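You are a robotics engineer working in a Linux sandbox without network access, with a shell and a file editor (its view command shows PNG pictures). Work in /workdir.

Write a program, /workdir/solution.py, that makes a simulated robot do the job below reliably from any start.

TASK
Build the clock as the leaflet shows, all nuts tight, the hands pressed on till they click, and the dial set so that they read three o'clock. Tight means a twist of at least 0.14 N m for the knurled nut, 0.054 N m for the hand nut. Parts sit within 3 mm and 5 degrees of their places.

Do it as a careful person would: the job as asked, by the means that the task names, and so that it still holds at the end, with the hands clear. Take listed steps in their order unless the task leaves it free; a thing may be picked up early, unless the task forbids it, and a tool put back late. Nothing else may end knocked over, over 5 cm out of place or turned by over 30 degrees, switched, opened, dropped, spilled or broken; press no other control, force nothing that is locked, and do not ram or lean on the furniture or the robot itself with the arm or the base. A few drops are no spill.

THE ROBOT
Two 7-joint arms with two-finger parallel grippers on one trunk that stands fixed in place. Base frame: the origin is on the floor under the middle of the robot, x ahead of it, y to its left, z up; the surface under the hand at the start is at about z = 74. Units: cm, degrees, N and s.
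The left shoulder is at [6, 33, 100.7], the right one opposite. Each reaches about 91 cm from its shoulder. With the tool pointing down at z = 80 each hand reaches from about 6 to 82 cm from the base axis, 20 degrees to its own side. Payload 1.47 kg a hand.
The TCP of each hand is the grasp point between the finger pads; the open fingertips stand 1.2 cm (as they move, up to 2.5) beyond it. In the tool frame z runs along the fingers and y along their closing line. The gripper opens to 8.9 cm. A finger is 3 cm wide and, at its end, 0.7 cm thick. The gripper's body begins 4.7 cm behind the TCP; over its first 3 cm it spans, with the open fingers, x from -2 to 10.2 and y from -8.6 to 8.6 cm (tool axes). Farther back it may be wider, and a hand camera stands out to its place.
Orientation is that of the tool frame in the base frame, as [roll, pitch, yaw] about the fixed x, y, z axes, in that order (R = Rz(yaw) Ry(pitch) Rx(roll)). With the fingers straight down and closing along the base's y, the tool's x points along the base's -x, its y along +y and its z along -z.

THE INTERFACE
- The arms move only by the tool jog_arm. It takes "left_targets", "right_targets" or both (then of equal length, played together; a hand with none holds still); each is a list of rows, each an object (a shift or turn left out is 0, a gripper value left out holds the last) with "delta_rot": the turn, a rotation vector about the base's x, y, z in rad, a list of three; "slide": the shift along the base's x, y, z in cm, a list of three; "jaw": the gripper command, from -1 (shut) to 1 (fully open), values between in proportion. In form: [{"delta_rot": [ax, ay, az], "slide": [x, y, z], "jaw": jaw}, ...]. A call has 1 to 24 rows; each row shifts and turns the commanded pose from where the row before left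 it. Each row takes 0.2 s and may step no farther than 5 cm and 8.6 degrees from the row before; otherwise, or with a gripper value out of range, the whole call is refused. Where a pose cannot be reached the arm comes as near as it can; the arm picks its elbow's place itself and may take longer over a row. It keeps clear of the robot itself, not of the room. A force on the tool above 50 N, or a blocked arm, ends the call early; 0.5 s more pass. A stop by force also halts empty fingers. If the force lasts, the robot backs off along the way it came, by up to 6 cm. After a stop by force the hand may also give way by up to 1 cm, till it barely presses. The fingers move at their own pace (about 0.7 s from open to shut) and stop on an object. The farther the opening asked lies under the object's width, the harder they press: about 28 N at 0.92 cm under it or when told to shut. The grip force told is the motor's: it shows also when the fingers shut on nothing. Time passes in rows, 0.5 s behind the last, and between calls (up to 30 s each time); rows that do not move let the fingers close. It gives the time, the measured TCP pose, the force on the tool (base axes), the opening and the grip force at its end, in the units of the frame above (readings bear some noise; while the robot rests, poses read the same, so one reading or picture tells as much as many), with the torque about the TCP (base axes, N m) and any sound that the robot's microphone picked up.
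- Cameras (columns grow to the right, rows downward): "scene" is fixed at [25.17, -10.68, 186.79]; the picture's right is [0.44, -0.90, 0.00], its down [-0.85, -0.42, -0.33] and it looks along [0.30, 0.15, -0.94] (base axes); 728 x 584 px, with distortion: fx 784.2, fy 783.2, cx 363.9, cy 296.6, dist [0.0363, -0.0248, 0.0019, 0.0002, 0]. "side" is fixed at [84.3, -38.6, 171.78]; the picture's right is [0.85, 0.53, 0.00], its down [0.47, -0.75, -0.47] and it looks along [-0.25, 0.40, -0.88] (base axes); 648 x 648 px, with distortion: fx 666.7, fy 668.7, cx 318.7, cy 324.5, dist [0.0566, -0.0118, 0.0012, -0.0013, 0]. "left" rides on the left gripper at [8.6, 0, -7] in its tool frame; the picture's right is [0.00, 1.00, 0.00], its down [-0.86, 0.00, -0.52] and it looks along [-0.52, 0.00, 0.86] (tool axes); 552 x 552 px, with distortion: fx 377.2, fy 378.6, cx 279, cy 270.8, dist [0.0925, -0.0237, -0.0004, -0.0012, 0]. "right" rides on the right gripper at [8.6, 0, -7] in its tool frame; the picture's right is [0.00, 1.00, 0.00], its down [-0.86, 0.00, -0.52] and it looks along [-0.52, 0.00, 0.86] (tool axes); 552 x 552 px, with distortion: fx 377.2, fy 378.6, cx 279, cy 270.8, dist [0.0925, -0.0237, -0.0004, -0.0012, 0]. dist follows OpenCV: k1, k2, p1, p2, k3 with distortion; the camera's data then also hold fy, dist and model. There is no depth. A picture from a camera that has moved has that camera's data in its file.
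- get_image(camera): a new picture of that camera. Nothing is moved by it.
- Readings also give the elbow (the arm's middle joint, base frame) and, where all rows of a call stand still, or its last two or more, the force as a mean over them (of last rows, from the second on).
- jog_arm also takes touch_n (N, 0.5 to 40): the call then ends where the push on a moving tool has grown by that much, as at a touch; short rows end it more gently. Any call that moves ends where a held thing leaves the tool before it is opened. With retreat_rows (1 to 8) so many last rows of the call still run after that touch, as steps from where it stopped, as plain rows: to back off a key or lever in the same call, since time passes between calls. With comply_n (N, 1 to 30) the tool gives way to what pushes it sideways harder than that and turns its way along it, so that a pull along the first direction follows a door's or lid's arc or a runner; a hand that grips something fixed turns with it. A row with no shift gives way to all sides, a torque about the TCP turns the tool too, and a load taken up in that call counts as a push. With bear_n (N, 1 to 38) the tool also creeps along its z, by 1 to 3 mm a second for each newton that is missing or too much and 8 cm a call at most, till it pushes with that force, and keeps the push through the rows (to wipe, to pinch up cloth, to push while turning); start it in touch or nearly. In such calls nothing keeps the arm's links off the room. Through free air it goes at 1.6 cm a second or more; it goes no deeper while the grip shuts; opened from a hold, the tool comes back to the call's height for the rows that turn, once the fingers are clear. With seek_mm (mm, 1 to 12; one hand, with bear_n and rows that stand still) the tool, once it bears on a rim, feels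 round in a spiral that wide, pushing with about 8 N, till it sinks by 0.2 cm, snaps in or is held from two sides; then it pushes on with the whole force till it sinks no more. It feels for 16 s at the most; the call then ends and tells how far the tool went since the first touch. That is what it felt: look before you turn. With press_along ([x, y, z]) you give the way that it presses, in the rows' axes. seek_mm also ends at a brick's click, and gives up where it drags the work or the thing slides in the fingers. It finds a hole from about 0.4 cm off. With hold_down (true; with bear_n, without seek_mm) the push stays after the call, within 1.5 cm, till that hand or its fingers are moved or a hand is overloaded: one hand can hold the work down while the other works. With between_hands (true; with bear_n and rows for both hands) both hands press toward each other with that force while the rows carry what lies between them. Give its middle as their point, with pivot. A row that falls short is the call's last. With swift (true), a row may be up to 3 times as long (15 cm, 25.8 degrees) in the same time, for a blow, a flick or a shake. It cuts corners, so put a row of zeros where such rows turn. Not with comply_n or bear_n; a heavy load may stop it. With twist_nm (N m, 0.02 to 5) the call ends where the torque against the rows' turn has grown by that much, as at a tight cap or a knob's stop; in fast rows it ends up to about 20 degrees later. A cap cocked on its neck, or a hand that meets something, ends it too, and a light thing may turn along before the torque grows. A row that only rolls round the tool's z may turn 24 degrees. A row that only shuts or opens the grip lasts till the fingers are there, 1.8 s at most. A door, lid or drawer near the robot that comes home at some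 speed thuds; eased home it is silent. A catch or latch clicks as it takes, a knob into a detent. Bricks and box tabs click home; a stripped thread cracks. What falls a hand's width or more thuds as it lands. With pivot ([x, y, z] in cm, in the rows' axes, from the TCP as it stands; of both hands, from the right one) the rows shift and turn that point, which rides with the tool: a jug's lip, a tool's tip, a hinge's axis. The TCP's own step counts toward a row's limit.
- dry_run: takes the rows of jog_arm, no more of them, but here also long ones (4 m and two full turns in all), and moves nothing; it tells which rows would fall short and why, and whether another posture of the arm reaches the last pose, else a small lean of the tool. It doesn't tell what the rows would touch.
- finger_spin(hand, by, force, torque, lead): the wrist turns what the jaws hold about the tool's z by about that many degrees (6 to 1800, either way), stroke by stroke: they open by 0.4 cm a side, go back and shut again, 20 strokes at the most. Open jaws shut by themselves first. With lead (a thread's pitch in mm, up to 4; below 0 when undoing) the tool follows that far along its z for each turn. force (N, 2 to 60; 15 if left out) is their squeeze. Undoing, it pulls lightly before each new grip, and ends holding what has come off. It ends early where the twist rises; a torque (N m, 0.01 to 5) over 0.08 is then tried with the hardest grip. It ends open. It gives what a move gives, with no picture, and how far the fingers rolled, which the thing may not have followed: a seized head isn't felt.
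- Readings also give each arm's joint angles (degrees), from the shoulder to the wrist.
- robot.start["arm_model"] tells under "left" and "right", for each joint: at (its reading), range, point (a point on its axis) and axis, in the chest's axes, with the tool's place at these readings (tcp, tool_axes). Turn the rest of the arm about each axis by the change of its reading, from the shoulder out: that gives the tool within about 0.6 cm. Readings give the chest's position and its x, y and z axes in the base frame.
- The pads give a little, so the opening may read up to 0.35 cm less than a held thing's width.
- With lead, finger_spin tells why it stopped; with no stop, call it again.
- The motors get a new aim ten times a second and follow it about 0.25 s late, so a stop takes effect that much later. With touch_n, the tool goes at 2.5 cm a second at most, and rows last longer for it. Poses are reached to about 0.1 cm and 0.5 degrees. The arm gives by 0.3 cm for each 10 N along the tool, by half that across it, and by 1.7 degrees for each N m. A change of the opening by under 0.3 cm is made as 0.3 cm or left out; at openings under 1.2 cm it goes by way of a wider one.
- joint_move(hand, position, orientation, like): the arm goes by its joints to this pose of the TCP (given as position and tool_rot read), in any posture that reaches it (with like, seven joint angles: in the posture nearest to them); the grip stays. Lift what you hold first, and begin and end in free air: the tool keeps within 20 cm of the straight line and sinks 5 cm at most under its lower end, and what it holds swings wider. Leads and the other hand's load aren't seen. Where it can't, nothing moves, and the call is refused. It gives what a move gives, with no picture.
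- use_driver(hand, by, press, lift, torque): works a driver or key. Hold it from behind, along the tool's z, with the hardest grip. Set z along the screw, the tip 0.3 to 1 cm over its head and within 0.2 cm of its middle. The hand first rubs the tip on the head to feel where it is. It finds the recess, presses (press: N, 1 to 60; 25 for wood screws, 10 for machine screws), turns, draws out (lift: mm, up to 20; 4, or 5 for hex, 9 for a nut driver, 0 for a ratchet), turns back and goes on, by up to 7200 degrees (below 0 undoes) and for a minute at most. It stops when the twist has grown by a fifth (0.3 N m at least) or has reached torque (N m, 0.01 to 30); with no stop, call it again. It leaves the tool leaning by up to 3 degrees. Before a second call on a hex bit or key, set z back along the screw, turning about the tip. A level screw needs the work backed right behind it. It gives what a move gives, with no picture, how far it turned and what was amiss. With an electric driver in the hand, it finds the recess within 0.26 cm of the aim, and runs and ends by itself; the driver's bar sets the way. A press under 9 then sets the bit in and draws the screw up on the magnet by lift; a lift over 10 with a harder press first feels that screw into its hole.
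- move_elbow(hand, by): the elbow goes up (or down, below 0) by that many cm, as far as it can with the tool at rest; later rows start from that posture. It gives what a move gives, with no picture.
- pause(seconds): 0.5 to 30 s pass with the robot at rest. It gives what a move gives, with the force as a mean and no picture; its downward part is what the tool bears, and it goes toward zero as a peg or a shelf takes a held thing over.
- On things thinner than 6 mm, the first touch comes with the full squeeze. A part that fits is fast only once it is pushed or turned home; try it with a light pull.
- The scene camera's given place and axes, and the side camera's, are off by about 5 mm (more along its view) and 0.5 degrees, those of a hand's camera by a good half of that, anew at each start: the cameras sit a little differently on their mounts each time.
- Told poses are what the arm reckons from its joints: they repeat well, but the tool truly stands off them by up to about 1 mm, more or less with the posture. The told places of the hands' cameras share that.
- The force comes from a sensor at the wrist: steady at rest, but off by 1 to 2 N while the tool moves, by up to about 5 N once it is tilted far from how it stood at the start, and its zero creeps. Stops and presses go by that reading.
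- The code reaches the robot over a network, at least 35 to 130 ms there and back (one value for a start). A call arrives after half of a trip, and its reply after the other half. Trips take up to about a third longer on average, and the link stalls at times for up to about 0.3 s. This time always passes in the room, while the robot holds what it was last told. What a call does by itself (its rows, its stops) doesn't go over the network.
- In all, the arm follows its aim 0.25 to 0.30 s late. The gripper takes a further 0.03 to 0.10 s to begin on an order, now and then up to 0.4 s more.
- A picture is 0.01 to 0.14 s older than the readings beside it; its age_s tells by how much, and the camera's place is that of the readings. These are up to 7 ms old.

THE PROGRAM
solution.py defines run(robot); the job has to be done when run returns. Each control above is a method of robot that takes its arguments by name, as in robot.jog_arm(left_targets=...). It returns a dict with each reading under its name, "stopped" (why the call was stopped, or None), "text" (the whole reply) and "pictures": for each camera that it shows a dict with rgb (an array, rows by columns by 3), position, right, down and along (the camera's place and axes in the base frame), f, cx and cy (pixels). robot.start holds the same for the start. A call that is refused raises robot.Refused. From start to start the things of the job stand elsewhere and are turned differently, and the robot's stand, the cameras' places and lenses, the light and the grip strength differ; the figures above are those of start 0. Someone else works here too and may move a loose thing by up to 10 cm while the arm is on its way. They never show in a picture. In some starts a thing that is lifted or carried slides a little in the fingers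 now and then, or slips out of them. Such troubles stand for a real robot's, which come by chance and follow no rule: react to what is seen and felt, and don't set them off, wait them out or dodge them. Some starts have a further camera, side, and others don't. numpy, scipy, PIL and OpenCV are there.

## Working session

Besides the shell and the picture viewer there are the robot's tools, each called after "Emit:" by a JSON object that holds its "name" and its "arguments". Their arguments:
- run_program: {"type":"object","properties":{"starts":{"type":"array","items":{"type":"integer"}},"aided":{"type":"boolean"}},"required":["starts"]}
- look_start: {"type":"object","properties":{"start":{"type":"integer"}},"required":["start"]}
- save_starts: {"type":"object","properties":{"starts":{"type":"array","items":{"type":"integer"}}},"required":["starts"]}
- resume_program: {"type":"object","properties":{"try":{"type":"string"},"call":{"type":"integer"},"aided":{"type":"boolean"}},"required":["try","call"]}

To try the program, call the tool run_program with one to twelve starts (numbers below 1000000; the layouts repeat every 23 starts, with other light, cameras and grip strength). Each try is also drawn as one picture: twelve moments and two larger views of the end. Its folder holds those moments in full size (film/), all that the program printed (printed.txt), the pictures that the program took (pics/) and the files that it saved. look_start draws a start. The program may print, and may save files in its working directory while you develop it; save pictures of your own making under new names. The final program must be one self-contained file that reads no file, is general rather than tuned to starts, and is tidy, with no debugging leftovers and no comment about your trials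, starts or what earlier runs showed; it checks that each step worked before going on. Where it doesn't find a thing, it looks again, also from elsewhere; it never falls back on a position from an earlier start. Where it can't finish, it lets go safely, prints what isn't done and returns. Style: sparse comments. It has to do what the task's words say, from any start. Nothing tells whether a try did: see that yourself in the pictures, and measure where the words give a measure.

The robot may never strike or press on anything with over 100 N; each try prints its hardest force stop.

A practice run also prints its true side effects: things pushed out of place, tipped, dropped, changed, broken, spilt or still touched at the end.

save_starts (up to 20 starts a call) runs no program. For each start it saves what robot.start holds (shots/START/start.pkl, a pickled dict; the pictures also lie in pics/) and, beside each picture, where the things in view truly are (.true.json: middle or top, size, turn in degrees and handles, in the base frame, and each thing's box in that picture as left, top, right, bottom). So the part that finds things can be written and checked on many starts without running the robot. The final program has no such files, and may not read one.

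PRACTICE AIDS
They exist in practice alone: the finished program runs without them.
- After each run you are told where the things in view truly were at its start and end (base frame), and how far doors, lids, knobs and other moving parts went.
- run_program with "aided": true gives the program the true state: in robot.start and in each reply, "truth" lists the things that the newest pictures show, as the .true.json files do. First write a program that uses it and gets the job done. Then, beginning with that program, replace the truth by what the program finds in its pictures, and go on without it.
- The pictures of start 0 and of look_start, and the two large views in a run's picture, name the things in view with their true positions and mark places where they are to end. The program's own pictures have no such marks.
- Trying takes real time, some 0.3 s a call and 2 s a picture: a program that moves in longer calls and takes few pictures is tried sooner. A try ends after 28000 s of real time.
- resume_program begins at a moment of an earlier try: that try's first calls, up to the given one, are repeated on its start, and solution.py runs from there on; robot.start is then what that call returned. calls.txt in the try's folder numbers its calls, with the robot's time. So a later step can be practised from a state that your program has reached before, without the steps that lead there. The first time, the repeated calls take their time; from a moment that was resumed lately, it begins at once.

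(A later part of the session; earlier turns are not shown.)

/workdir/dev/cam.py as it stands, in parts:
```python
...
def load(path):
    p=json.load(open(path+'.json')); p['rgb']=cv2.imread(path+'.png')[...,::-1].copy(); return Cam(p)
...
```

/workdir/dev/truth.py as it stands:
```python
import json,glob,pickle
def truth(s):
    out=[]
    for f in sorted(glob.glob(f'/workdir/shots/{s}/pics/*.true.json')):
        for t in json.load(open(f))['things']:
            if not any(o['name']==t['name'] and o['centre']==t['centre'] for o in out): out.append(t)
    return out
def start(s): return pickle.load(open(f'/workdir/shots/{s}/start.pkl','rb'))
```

```bash
cd /workdir/dev; cat > lib0.py <<'E'
import numpy as np, time, json
from scipy.spatial.transform import Rotation as Rot
np.set_printoptions(precision=2,suppress=True,linewidth=160)
def rod(a,t):
    K=np.array([[0,-a[2],a[1]],[a[2],0,-a[0]],[-a[1],a[0],0]])
    return np.eye(3)+np.sin(t)*K+(1-np.cos(t))*K@K
def Rz(d): return rod([0,0,1],np.radians(d))
def Ry(d): return rod([0,1,0],np.radians(d))
def Rx(d): return rod([1,0,0],np.radians(d))
DOWN=np.diag([1.,-1,-1])
def tool(yaw,pitch=0):
    """camera side toward azimuth yaw; pitch>0 lifts the camera"""
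    return Rz(yaw)@Ry(-pitch)@DOWN
class Arm:
    def __init__(s,robot,h,st):
        s.robot=robot; s.h=h; s.st=st; start=st['model']
        m=start['arm_model'][h]; A=np.array(start['chest axes']).T; o=np.array(start['chest position'])
        s.at=np.radians(m['at']); s.lim=np.radians(m['range']); s.pt=np.array(m['point'])@A.T+o
        ax=np.array(m['axis'])@A.T; s.ax=ax/np.linalg.norm(ax,axis=1)[:,None]
        s.tcp=A@np.array(m['tcp'])+o; s.R0=A@np.array(m['tool_axes']).T
        s.sg=1 if h=='left' else -1
    def fk(s,q):
        R=np.eye(3); t=np.zeros(3); P=[];Ax=[]
        for i in range(7):
            P.append(R@s.pt[i]+t); Ax.append(R@s.ax[i])
            Ri=rod(s.ax[i],q[i]-s.at[i]); t=R@(s.pt[i]-Ri@s.pt[i])+t; R=R@Ri
        return R@s.tcp+t,R@s.R0,np.array(P),np.array(Ax)
    def ik(s,p,R):
        az=np.arctan2(p[1]-s.pt[0][1],p[0]-s.pt[0][0])
        q=np.array([-s.sg*az,0.4,0,1.5,0,1.2,0])
        Rq=s.fk(q)[1]; x=Rq.T@R[:,0]; q[6]=-np.arctan2(x[1],x[0])
        if np.trace(s.fk(q)[1].T@R)<np.trace(s.fk(q*[1,1,1,1,1,1,-1])[1].T@R): q[6]*=-1
        for it in range(60):
            pp,Rq,P,A=s.fk(q)
            e=np.r_[(p-pp)/30,Rot.from_matrix(R@Rq.T).as_rotvec()]
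            if np.abs(e).max()<1e-4: break
            J=np.vstack([np.cross(A,pp-P).T/30,A.T]); J[:,2]=0
            d=J.T@np.linalg.solve(J@J.T+1e-4*np.eye(6),e); q=q+d*min(1,0.4/np.abs(d).max())
        else: return None
        q=(q+np.pi)%(2*np.pi)-np.pi
        if (q<s.lim[:,0]+0.05).any() or (q>s.lim[:,1]-0.05).any() or q[3]<0.5: return None
        return np.degrees(q)
    @property
    def r(s): return s.st['r']
    def g(s,k): return np.array(s.r[s.h+'_'+k])
    @property
    def p(s): return s.g('position')
    @property
    def R(s): return Rot.from_euler('xyz',s.g('tool_rot'),degrees=True).as_matrix()
    def jog(s,rows,**k):
        for i in range(0,len(rows),24):
            s.st['r']=s.robot.jog_arm(**{s.h+'_targets':rows[i:i+24]},**k)
            if s.r['stopped']: print('STOP',s.r['stopped']); break
        return s.r
    def go(s,p,R=None,jaw=None,step=3.5,still=0,**k):
        R=s.R if R is None else R
        d=np.array(p)-s.p; w=Rot.from_matrix(R@s.R.T).as_rotvec()
        n=int(max(np.linalg.norm(d)/step,np.degrees(np.linalg.norm(w))/7.5))+1
        row={'slide':list(d/n),'delta_rot':list(w/n)}
        if jaw is not None: row['jaw']=jaw
        return s.jog([row]*n+[{}]*still,**k)
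    def jm(s,p,R):
        q=s.ik(np.array(p,float),R)
        if q is None: print('no ik',p); return False
        t=time.time()
        try: s.st['r']=s.robot.joint_move(hand=s.h,position=list(map(float,p)),orientation=list(Rot.from_matrix(R).as_euler('xyz',degrees=True)),like=list(q))
        except s.robot.Refused as e: print('refused',e); return False
        print('jm %.1fs'%(time.time()-t),s.r['t'],s.p-p,q.round(),s.g('joint angles'),s.r['stopped'])
        return True
    def jaw(s,w): return s.jog([{'jaw':float(np.clip(w/8.9*2-1,-1,1))}])
    def pic(s,cam=None,tag=''):
        r=s.robot.get_image(camera=cam or s.h)
        s.st['log'].append(dict(tag=tag,cam=cam or s.h,pic=r['pictures'][cam or s.h],r={k:v for k,v in s.r.items() if k not in('pictures','text','truth','arm_model')},truth=r.get('truth')))
        return r
def setup(robot):
    import pickle
    st={'r':robot.start,'model':robot.start if 'arm_model' in robot.start else pickle.load(open('/workdir/shots/0/start.pkl','rb')),'log':[]}
    return Arm(robot,'left',st),Arm(robot,'right',st),st
def dump(st):
    import pickle; pickle.dump(st['log'],open('log.pkl','wb'))
E
python3 -c "
from truth import *
from lib0 import *
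for t in truth(20): print(t['name'],t['centre'],t['yaw'])
a=Arm(None,'right',{'model':start(20)}); b=Arm(None,'left',{'model':start(20)})
for y in (0,90,-90,170): print(a.ik(np.array([50,-10,85.]),tool(y)), b.ik(np.array([50,10,85.]),tool(y)))
for r in range(66,75): print(r,a.ik(np.array([6+r,-33,77.]),tool(0)))
"
cat > ../solution.py <<'E'
import sys; sys.path.insert(0,'/workdir/dev')
from lib0 import *
from truth import truth
def run(robot):
    L,Rr,st=setup(robot); T=truth(20)
    print(robot.start.get('truth') and type(robot.start['truth']))
    def view(a,P,yaw,pitch,dist,tag):
        R=tool(yaw,pitch); d=R@np.array([-0.56,0,0.83]); p=np.array(P)-d*dist-R@[8.6,0,-7]
        if a.ik(p,R) is None: print('skip',tag,yaw,pitch); return
        hi=p.copy(); hi[2]=max(p[2],93)
        if a.ik(hi,R) is None: print('skip hi',tag,yaw,pitch); return
        if a.p[2]<92: a.go([*a.p[:2],93])
        if not a.jm(hi,R): return
        if p[2]<93: a.go(p,R,touch_n=None) if False else a.go(p,R)
        a.pic(tag=tag)
    L.jm([35,55,105],tool(0))
    pl=[t for t in T if t['name']=='clock plinth'][0]['centre']
    for yaw in (-100,-50,0,50,100,150,-130):
        view(Rr,[pl[0],pl[1],80],yaw,0,23,'plinth')
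    for yaw in (0,90): view(Rr,[pl[0],pl[1],78],yaw,31,24,'plinth')
    for yaw in (0,-90): view(Rr,[pl[0],pl[1],80],yaw,-25,30,'plinth')
    def parts(a,sel):
        for t in T:
            if not sel(t) or t['name'] in('clock plinth',): continue
            big=t['size'][0]>10
            c=t['centre']
            for yaw,pitch,dist in ((0,33,21 if big else 16),(90,0,22 if big else 16),(-90,0,22 if big else 16),(-a.sg*90,-30,22 if big else 17)):
                view(a,c,yaw,pitch,dist,t['name'])
    parts(Rr,lambda t:t['centre'][1]<-10)
    Rr.go([*Rr.p[:2],100]); Rr.jm([35,-55,105],tool(0))
    dump(st)
E
```

```text
clock plinth [40.8, -4.1, 79.7] -95.0
spring barrel [69.3, 35.0, 76.1] 87.0
centre wheel [47.4, 24.7, 77.1] -133.0
copper wheel [55.8, -9.2, 76.1] -15.0
escape wheel [59.9, -1.7, 76.1] -112.0
clock anchor [68.2, 7.0, 76.1] 75.0
front plate [55.1, -49.8, 74.8] -18.0
chapter ring [63.2, -20.6, 75.5] -96.0
clock bell [85.8, 31.7, 74.9] 71.0
knurled nut [68.3, 13.5, 74.6] -45.0
knurled nut [49.9, -38.7, 74.6] 63.0
hour hand [54.6, 8.0, 74.5] 30.0
minute hand [65.9, 24.8, 74.5] 15.0
hand nut [54.7, -38.1, 74.5] -5.0
knurled nut [37.2, -19.7, 74.6] 112.0
plate rest [50.1, -28.5, 74.7] -90.0
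[ 27.57  13.67   0.   120.39   0.01  45.93  27.59] [ 27.61  13.74   0.   120.29   0.    45.96  27.59]
[ 27.56  13.67   0.   120.39   0.01  45.93 -62.41] [ 27.62  13.74   0.   120.3    0.    45.96 117.6 ]
[ 27.57  13.69   0.   120.37   0.01  45.93 117.59] [ 27.62  13.75   0.   120.28   0.    45.96 -62.4 ]
[  27.56   13.68    0.    120.37    0.01   45.93 -142.42] [  27.62   13.74    0.    120.29    0.     45.96 -162.4 ]
66 [-0.04 50.64  0.   74.81  0.   54.54 -0.01]
67 [-0.04 52.98  0.   70.58  0.   56.43 -0.01]
68 [-0.04 55.53  0.   65.97  0.   58.5  -0.01]
69 [-0.04 58.35  0.   60.83  0.   60.81 -0.01]
70 [-0.04 61.59  0.   54.91  0.   63.48 -0.01]
71 [-0.04 65.54  0.   47.68  0.   66.77 -0.01]
72 [-0.04 71.25  0.   37.18  0.   71.56 -0.01]
73 None
74 None
```

```bash
cd /workdir; cat > solution.py <<'E'
import sys; sys.path.insert(0,'/workdir/dev')
from lib0 import *
from truth import truth
def run(robot):
    L,Rr,st=setup(robot); T=truth(20)
    G=np.array([[x,y,z] for x in np.linspace(-2,11,8) for y in np.linspace(-8.6,8.6,9) for z in (-4.7,-9)]+[[x,y,z] for x in(-1.6,1.6) for y in(-6,-4.4,4.4,6) for z in (1.3,-2)])
    def clear(p,R):
        P=G@R.T+p
        if P[:,2].min()<76.5 or (P[:,0]>75+(P[:,2]-74)*0.57).any(): return False
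        for t in T:
            q=(P-t['centre'])@Rz(t['yaw'])
            if (np.abs(q)<np.array(t['size'])/2+0.6).all(1).any(): return False
        return True
    def view(a,P,yaw,pitch,dist,tag):
        R=tool(yaw,pitch); d=R@np.array([-0.56,0,0.83]); p=np.array(P)-d*dist-R@[8.6,0,-7]
        hi=p.copy(); hi[2]=max(p[2],95)
        if a.ik(p,R) is None or a.ik(hi,R) is None or not clear(p,R) or not clear(hi,R): print('skip',tag,yaw,pitch); return
        if a.p[2]<94: a.go([*a.p[:2],95])
        if not a.jm(hi,R): return
        if p[2]<95: a.go(p,R)
        a.pic(tag=tag)
    L.jm([35,55,105],tool(0))
    pl=[t for t in T if t['name']=='clock plinth'][0]['centre']
    for yaw in (-100,-50,0,50,100,150,-130):
        view(Rr,[pl[0],pl[1],80],yaw,0,24,'plinth')
    for yaw in (0,90): view(Rr,[pl[0],pl[1],78],yaw,31,24,'plinth')
    for yaw in (0,-90): view(Rr,[pl[0],pl[1],80],yaw,-25,32,'plinth')
    def parts(a,sel):
        for t in T:
            if not sel(t) or t['name'] in('clock plinth',): continue
            big=t['size'][0]>10
            c=t['centre']
            for yaw,pitch,dist in ((0,33,21 if big else 16),(90,0,22 if big else 16),(-90,0,22 if big else 16),(90,-32,22 if big else 17),(-90,-32,22 if big else 17)):
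                view(a,c,yaw,pitch,dist,t['name'])
    parts(Rr,lambda t:t['centre'][1]<0)
    Rr.go([*Rr.p[:2],100]); Rr.jm([35,-55,105],tool(0))
    parts(L,lambda t:t['centre'][1]>0)
    L.go([*L.p[:2],100])
    # the grippers, seen by each other
    L.jm([50,12,108],tool(90,0))
    Rr.jm([50,-8,112],tool(-90,-50))
    for w in (8.9,2.1,0):
        L.jaw(w); Rr.pic(tag='grip'); L.pic(tag='self')
    L.jm([50,12,108],tool(0,0))
    for w in (0,1.1,2.1,5.4,8.9):
        L.jaw(w); Rr.pic(tag='grip'); L.pic(tag='self')
    dump(st)
E
```

```text
(no output)
```

Emit:
{"name": "run_program", "arguments": {"starts": [20], "aided": true}}

```text
start 20: the program ran to its end; ended at 419 s after 285 calls; force stops 0; side effects: none; picture: runs/005_start20/film.png
truly, at the start (base frame, cm): clock plinth middle [40.8, -4.1, 79.7], turned -95.0 degrees; spring barrel middle [69.3, 35.0, 76.1], turned 87.0 degrees; centre wheel middle [47.4, 24.7, 77.1], turned -133.0 degrees; copper wheel middle [55.8, -9.2, 76.1], turned -15.0 degrees; escape wheel middle [59.9, -1.7, 76.1], turned -112.0 degrees; clock anchor middle [68.2, 7.0, 76.1], turned 75.0 degrees; front plate middle [55.1, -49.8, 74.8], turned -18.0 degrees; chapter ring middle [63.2, -20.6, 75.5], turned -96.0 degrees; clock bell middle [85.8, 31.7, 74.9], turned 71.0 degrees; knurled nut middle [68.3, 13.5, 74.6], turned -45.0 degrees; knurled nut middle [49.9, -38.7, 74.6], turned 63.0 degrees; hour hand middle [54.6, 8.0, 74.5], turned 30.0 degrees; minute hand middle [65.9, 24.8, 74.5], turned 15.0 degrees; hand nut middle [54.7, -38.1, 74.5], turned -5.0 degrees; knurled nut middle [37.2, -19.7, 74.6], turned 112.0 degrees; plate rest middle [50.1, -28.5, 74.7], turned -90.0 degrees
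truly, at the end (base frame, cm): clock plinth middle [40.8, -4.1, 79.7], turned -95.0 degrees; spring barrel middle [69.3, 35.0, 76.1], turned 87.0 degrees; centre wheel middle [47.4, 24.7, 77.1], turned -133.0 degrees; copper wheel middle [55.8, -9.2, 76.1], turned -15.0 degrees; escape wheel middle [59.9, -1.7, 76.1], turned -112.0 degrees; clock anchor middle [68.2, 7.0, 76.1], turned 75.0 degrees; front plate middle [55.1, -49.8, 74.8], turned -18.0 degrees; chapter ring middle [63.2, -20.6, 75.5], turned -96.0 degrees; clock bell middle [85.8, 31.7, 74.9], turned 71.0 degrees; knurled nut middle [68.3, 13.5, 74.6], turned -45.0 degrees; knurled nut middle [49.9, -38.7, 74.6], turned 63.0 degrees; hour hand middle [54.6, 8.0, 74.5], turned 30.0 degrees; minute hand middle [65.9, 24.8, 74.5], turned 15.0 degrees; hand nut middle [54.7, -38.1, 74.5], turned -5.0 degrees; knurled nut middle [37.2, -19.7, 74.6], turned 112.0 degrees; wheel board middle [52.9, 30.0, 75.2], turned -80.0 degrees
truly, parts that move: casket lid turns from 0 (shut) to 100 (open) degrees: -0 at the start, -0 to -0 on the way, -0 at the end
 -0.01] [ 13. -33.   0. 163. -22.  19.  31.] [ 12.7 -32.5   0.  162.5 -21.6  19.   31.2] None
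jm 2.1s 302.9 [-0.02  0.03  0.01] [ 11.  -8.   0. 129.   0.  59. 101.] [  8.4  -8.    2.3 128.6   0.5  59.4 100.6] None
jm 3.9s 310.2 [ 0.03 -0.01  0.02] [ 12.  -8.   0. 128.   0.  59. -78.] [ 12.6  -7.7  -0.7 128.2  -0.2  59.4 -78.2] None
jm 3.2s 316.8 [-0.02  0.05 -0.04] [-10.  -5.   0. 129.  35.  67.  63.] [ -3.7  -5.6  -6.5 129.4  33.9  66.4  63.2] None
skip centre wheel -90 -32
jm 1.7s 322.0 [0.01 0.   0.02] [ 26.  18.   0. 108. -31.  27.  51.] [ 24.4  17.8   1.6 108.2 -32.3  27.3  51.4] None
jm 2.1s 328.8 [ 0.05 -0.05  0.03] [ 22.  46.   0.  53.   0.  81. 112.] [ 22.7  46.   -0.7  52.8   0.8  81.3 112.2] None
jm 4.0s 336.4 [ 0.07 -0.02  0.01] [ 23.  47.   0.  51.   0.  82. -67.] [ 21.9  47.3   2.2  50.6  -1.6  82.2 -66.4] None
jm 3.6s 343.3 [-0.02 -0.05  0.  ] [ 9. 34.  0. 78. 35. 66. 85.] [10.4 33.8 -1.4 78.5 35.3 66.4 85.2] None
skip clock anchor -90 -32
skip clock bell 0 33
skip clock bell 90 0
skip clock bell -90 0
skip clock bell 90 -32
skip clock bell -90 -32
jm 1.9s 350.0 [-0.01  0.   -0.04] [ 19.  13.   0. 115. -28.  22.  43.] [ 20.6  13.4  -1.3 115.3 -28.2  22.1  42.9] None
jm 2.0s 355.7 [-0.02 -0.09 -0.04] [ 17.  39.   0.  65.   0.  76. 107.] [ 17.8  39.   -0.8  64.6   0.3  76.6 107.2] None
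jm 3.6s 363.4 [-0.02  0.02 -0.02] [ 18.  40.   0.  64.   0.  77. -72.] [ 17.2  39.4   0.8  63.9  -0.4  76.7 -72.2] None
jm 3.6s 371.0 [-0.03  0.03 -0.09] [ 3. 33.  0. 80. 34. 70. 80.] [ 4.6 32.7 -2.  79.8 35.6 69.7 79.7] None
skip knurled nut -90 -32
skip hour hand 0 33
skip hour hand 90 0
skip hour hand -90 0
skip hour hand 90 -32
skip hour hand -90 -32
jm 1.8s 376.5 [-0.02 -0.09 -0.07] [  8.   4.   0. 128. -17.  15.  23.] [  8.6   4.4  -0.6 128.6 -17.4  14.9  23.6] None
jm 2.1s 382.3 [ 0.03 -0.02  0.03] [ 7. 27.  0. 83.  0. 70. 97.] [ 8.9 27.1 -1.8 83.3  0.8 69.4 97.1] None
jm 4.2s 390.0 [-0.01 -0.02 -0.03] [  8.  27.   0.  83.   0.  70. -82.] [  7.1  27.3   1.4  83.1  -0.7  69.6 -81.5] None
jm 3.3s 397.2 [ 0.04 -0.05 -0.05] [-8. 29.  0. 85. 33. 74. 71.] [-6.  28.9 -2.4 84.6 34.2 74.6 70.2] None
skip minute hand -90 -32
jm 1.3s 402.6 [ 0.02  0.01 -0.02] [ 26.   2.   0.  96.   0.  82. 116.] [ 19.4   1.8   6.2  96.3  -0.1  81.9 115.5] None
jm 2.4s 405.9 [-0.03  0.01  0.02] [ 10.  -6.   0. 112.  52.  72.  84.] [  5.4  -6.3   4.5 112.2  52.9  72.6  83.6] None
jm 2.5s 412.4 [ 0.03 -0.05 -0.01] [26.  2.  0. 96.  0. 82. 26.] [18.   1.9  7.8 96.2 -0.2 82.  25.7] None
```

```bash
cd /workdir/dev; cat > sheet.py <<'E'
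import pickle,cv2,numpy as np
from cam import Cam
def sheet(ims,cols,path):
    h=max(i.shape[0] for i in ims); w=max(i.shape[1] for i in ims)
    o=np.zeros((h*((len(ims)+cols-1)//cols),w*cols,3),np.uint8)
    for k,i in enumerate(ims): o[k//cols*h:k//cols*h+i.shape[0],k%cols*w:k%cols*w+i.shape[1]]=i
    cv2.imwrite(path,o[...,::-1])
def crop(rgb,c,r,S,label=None):
    k=S/(2*r); M=np.array([[k,0,S/2-k*c[0]],[0,k,S/2-k*c[1]]]); im=cv2.warpAffine(np.ascontiguousarray(rgb),M,(S,S),flags=cv2.INTER_CUBIC)
    if label is not None: cv2.putText(im,str(label),(3,15),0,0.5,(255,255,0),1)
    return im
E
python3 -c "
from sheet import *
log=pickle.load(open('../runs/005_start20/log.pkl','rb'))
print([(i,l['tag']) for i,l in enumerate(log)])
print(log[0]['truth'] if log[0]['truth'] is None else str(log[0]['truth'])[:600])
sheet([l['pic']['rgb'] for l in log if l['tag']=='plinth'][:11:2][:6],3,'../view/a.png')
ims=[crop(l['pic']['rgb'],(279,290),75,300,i) for i,l in enumerate(log) if l['tag'] in('spring barrel','centre wheel','copper wheel','escape wheel','clock anchor')]
sheet(ims,6,'../view/b.png')
"; grep skip ../runs/005_start20/printed.txt | tr '\n' ';'
```

```text
[(0, 'plinth'), (1, 'plinth'), (2, 'plinth'), (3, 'plinth'), (4, 'plinth'), (5, 'plinth'), (6, 'plinth'), (7, 'plinth'), (8, 'plinth'), (9, 'plinth'), (10, 'plinth'), (11, 'copper wheel'), (12, 'copper wheel'), (13, 'escape wheel'), (14, 'escape wheel'), (15, 'escape wheel'), (16, 'escape wheel'), (17, 'front plate'), (18, 'front plate'), (19, 'front plate'), (20, 'front plate'), (21, 'front plate'), (22, 'chapter ring'), (23, 'chapter ring'), (24, 'chapter ring'), (25, 'chapter ring'), (26, 'chapter ring'), (27, 'knurled nut'), (28, 'knurled nut'), (29, 'knurled nut'), (30, 'knurled nut'), (31, 'knurled nut'), (32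, 'hand nut'), (33, 'hand nut'), (34, 'hand nut'), (35, 'hand nut'), (36, 'hand nut'), (37, 'knurled nut'), (38, 'knurled nut'), (39, 'plate rest'), (40, 'plate rest'), (41, 'plate rest'), (42, 'plate rest'), (43, 'spring barrel'), (44, 'spring barrel'), (45, 'spring barrel'), (46, 'spring barrel'), (47, 'spring barrel'), (48, 'centre wheel'), (49, 'centre wheel'), (50, 'centre wheel'), (51, 'centre wheel'), (52, 'clock anchor'), (53, 'clock anchor'), (54, 'clock anchor'), (55, 'clock anchor'), (56, 'knurled nut'), (57, 'knurled nut'), (58, 'knurled nut'), (59, 'knurled nut'), (60, 'minute hand'), (61, 'minute hand'), (62, 'minute hand'), (63, 'minute hand'), (64, 'grip'), (65, 'self'), (66, 'grip'), (67, 'self'), (68, 'grip'), (69, 'self'), (70, 'grip'), (71, 'self'), (72, 'grip'), (73, 'self'), (74, 'grip'), (75, 'self'), (76, 'grip'), (77, 'self'), (78, 'grip'), (79, 'self')]
[{'name': 'clock plinth', 'centre': [40.8, -4.1, 79.7], 'size': [24.0, 15.0, 11.5], 'yaw': -95.0, 'tilt': 0, 'foot_top_z': [74.0, 85.5]}, {'name': 'spring barrel', 'centre': [69.3, 35.0, 76.1], 'size': [5.3, 5.3, 4.2], 'yaw': 87.0, 'tilt': 0, 'foot_top_z': [74.0, 78.2]}, {'name': 'centre wheel', 'centre': [47.4, 24.7, 77.1], 'size': [4.3, 4.3, 4.2], 'yaw': -133.0, 'tilt': 0, 'foot_top_z': [75.0, 79.2]}, {'name': 'copper wheel', 'centre': [55.8, -9.2, 76.1], 'size': [3.7, 3.7, 4.2], 'yaw': -15.0, 'tilt': 0, 'foot_top_z': [74.0, 78.2]}, {'name': 'escape wheel', 'centre': [59.9, -1.7, 76.1], 'siz
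skip copper wheel 0 33;skip copper wheel 90 -32;skip copper wheel -90 -32;skip escape wheel 90 -32;skip knurled nut 0 33;skip knurled nut 90 0;skip knurled nut 90 -32;skip plate rest 90 -32;skip centre wheel -90 -32;skip clock anchor -90 -32;skip clock bell 0 33;skip clock bell 90 0;skip clock bell -90 0;skip clock bell 90 -32;skip clock bell -90 -32;skip knurled nut -90 -32;skip hour hand 0 33;skip hour hand 90 0;skip hour hand -90 0;skip hour hand 90 -32;skip hour hand -90 -32;skip minute hand -90 -32;
```

View /workdir/view/a.png

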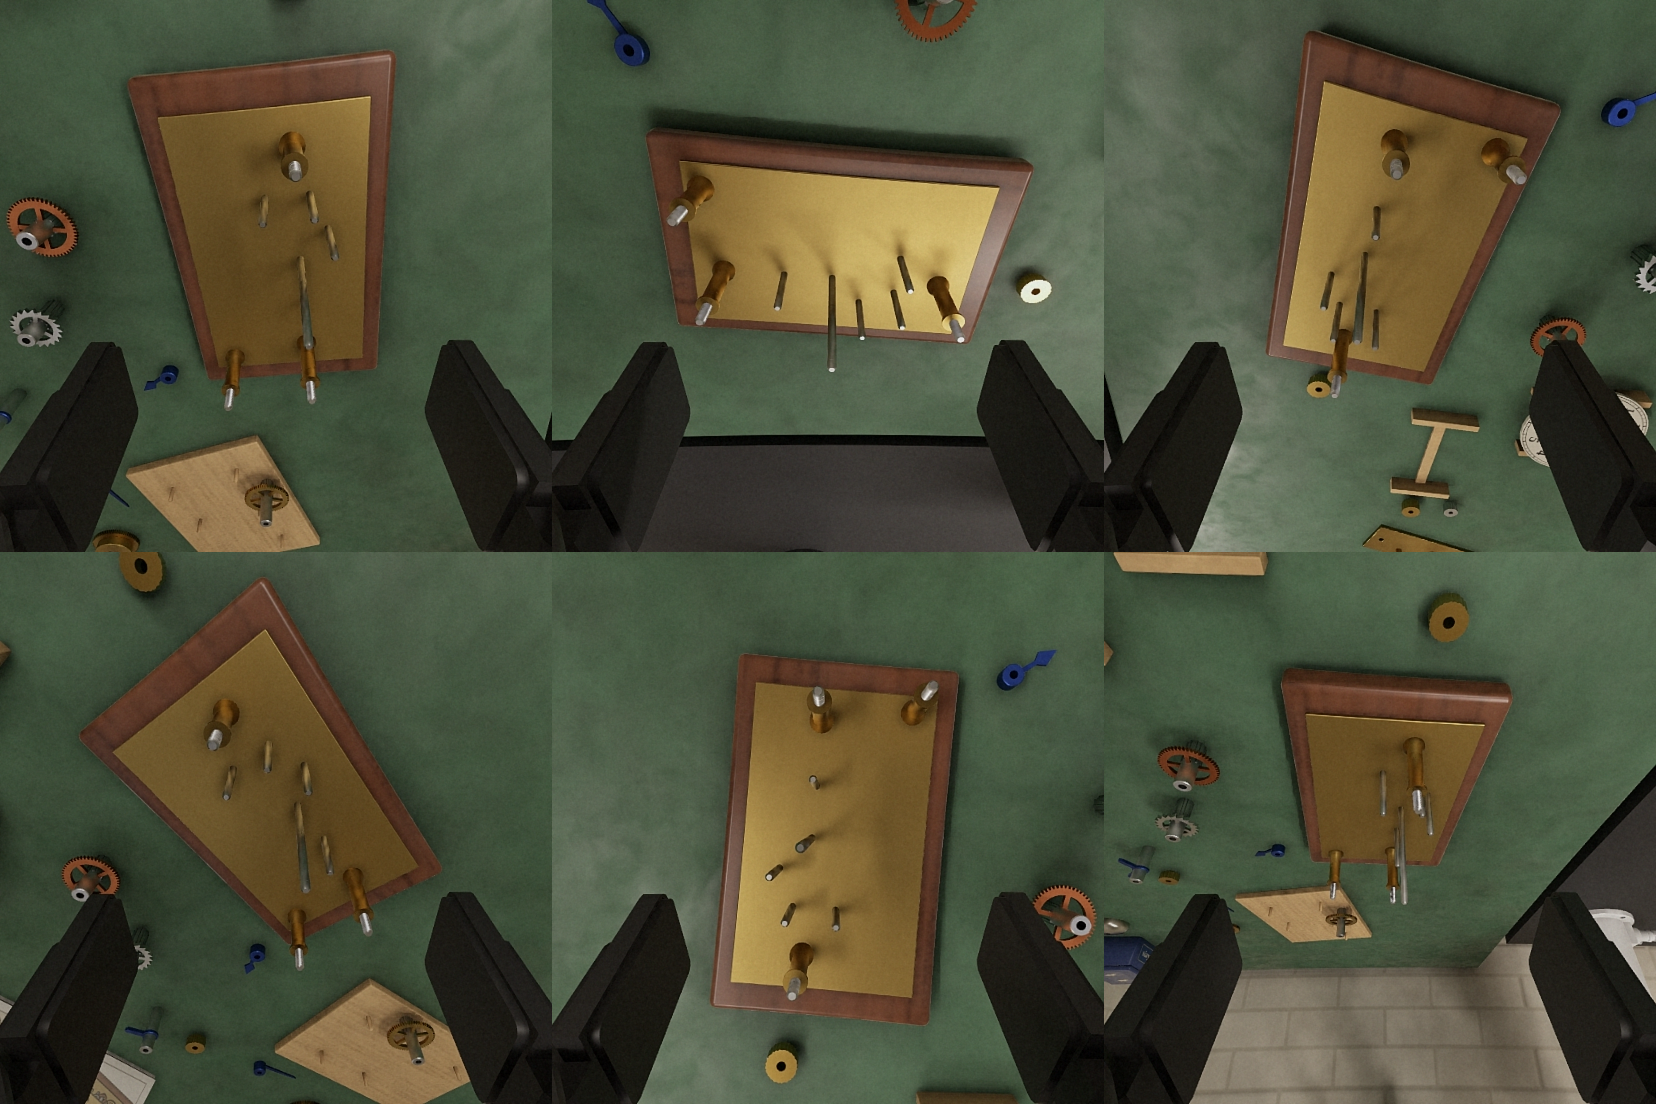

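View /workdir/view/b.png

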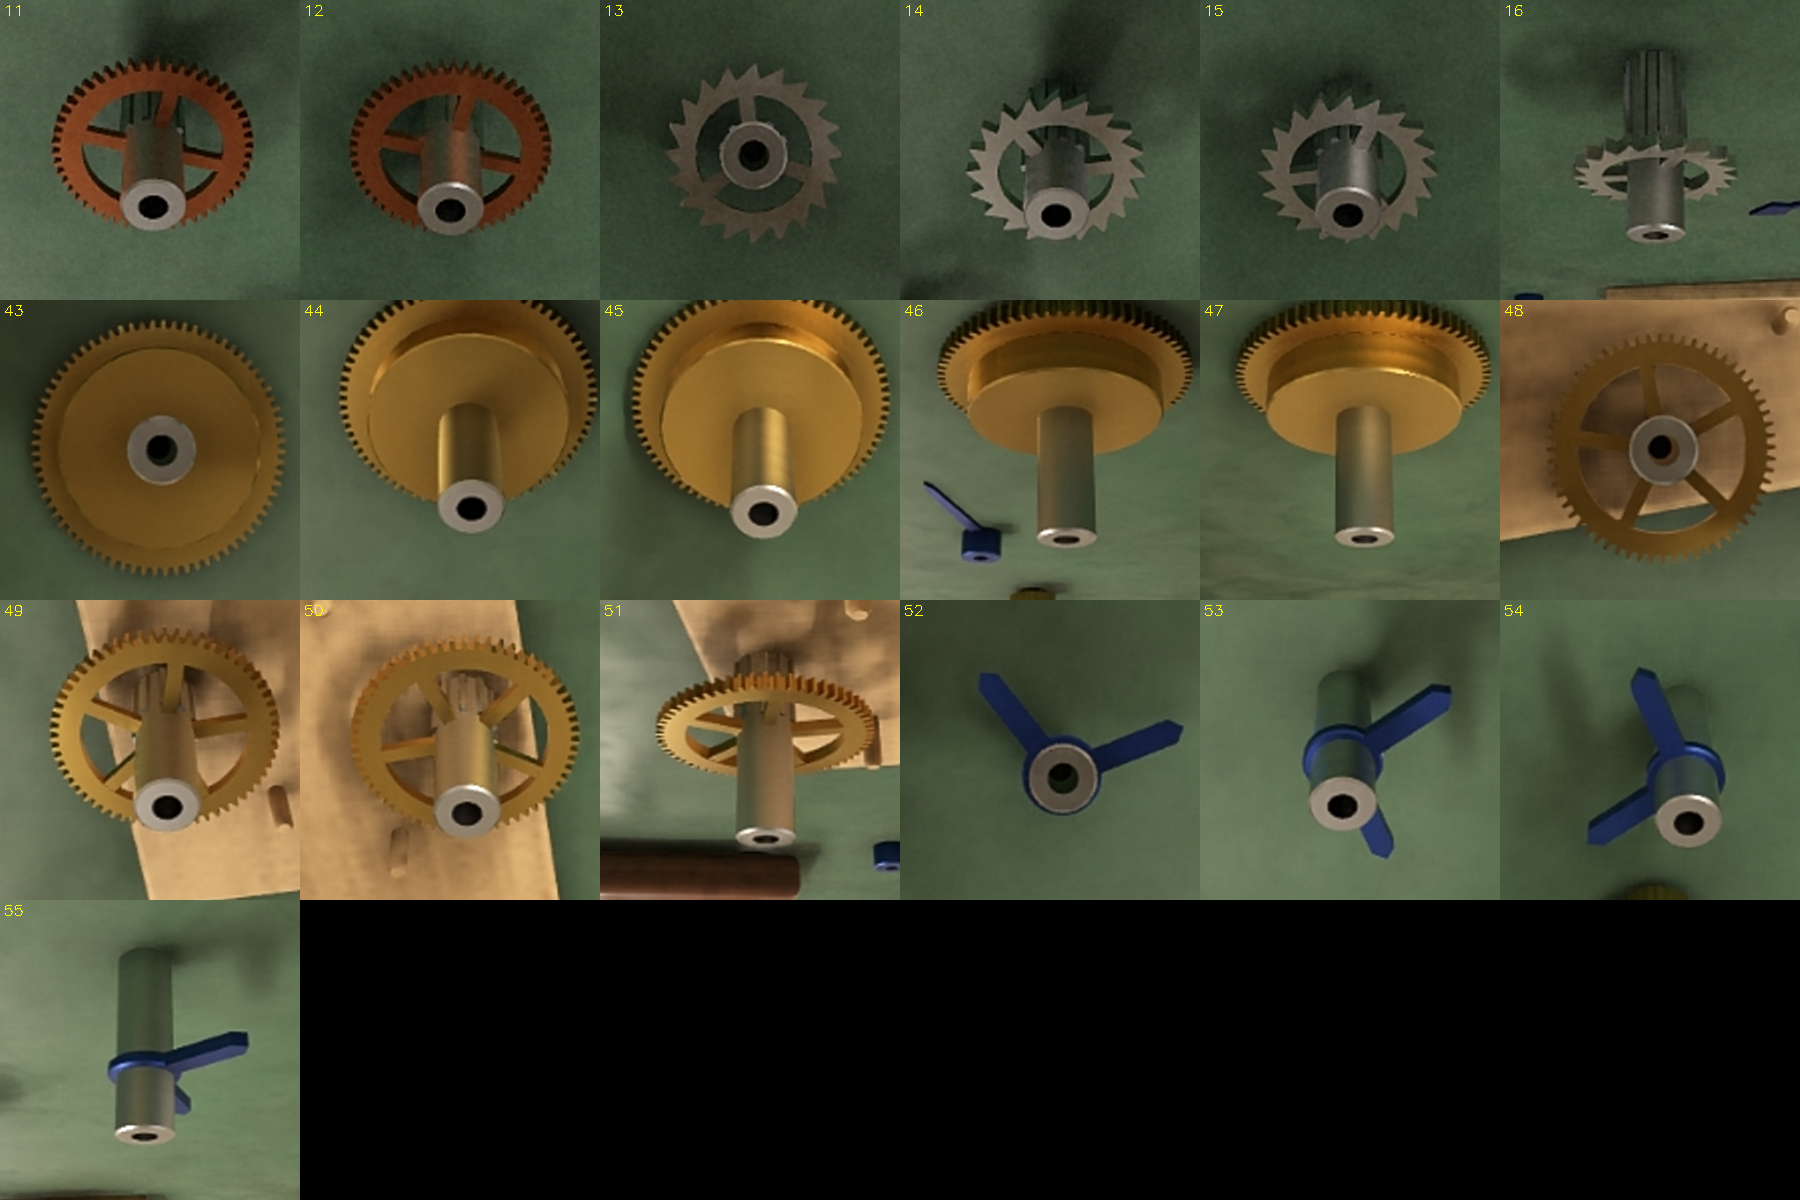

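```bash
cd /workdir/dev; python3 -c "
from sheet import *
log=pickle.load(open('../runs/005_start20/log.pkl','rb'))
ims=[crop(log[i]['pic']['rgb'],(279,290),190,400,i) for i in (17,18,20,21,22,23,25,39)]
ims+=[crop(log[i]['pic']['rgb'],(279,290),r,400,i) for i,r in ((28,40),(30,40),(33,40),(60,120))]
sheet(ims,4,'../view/a.png')
sheet([crop(log[i]['pic']['rgb'],(276,276),276,400,i) for i in (64,68,70,74,78,71,73,77)],4,'../view/b.png')
"
```

```text
(no output)
```

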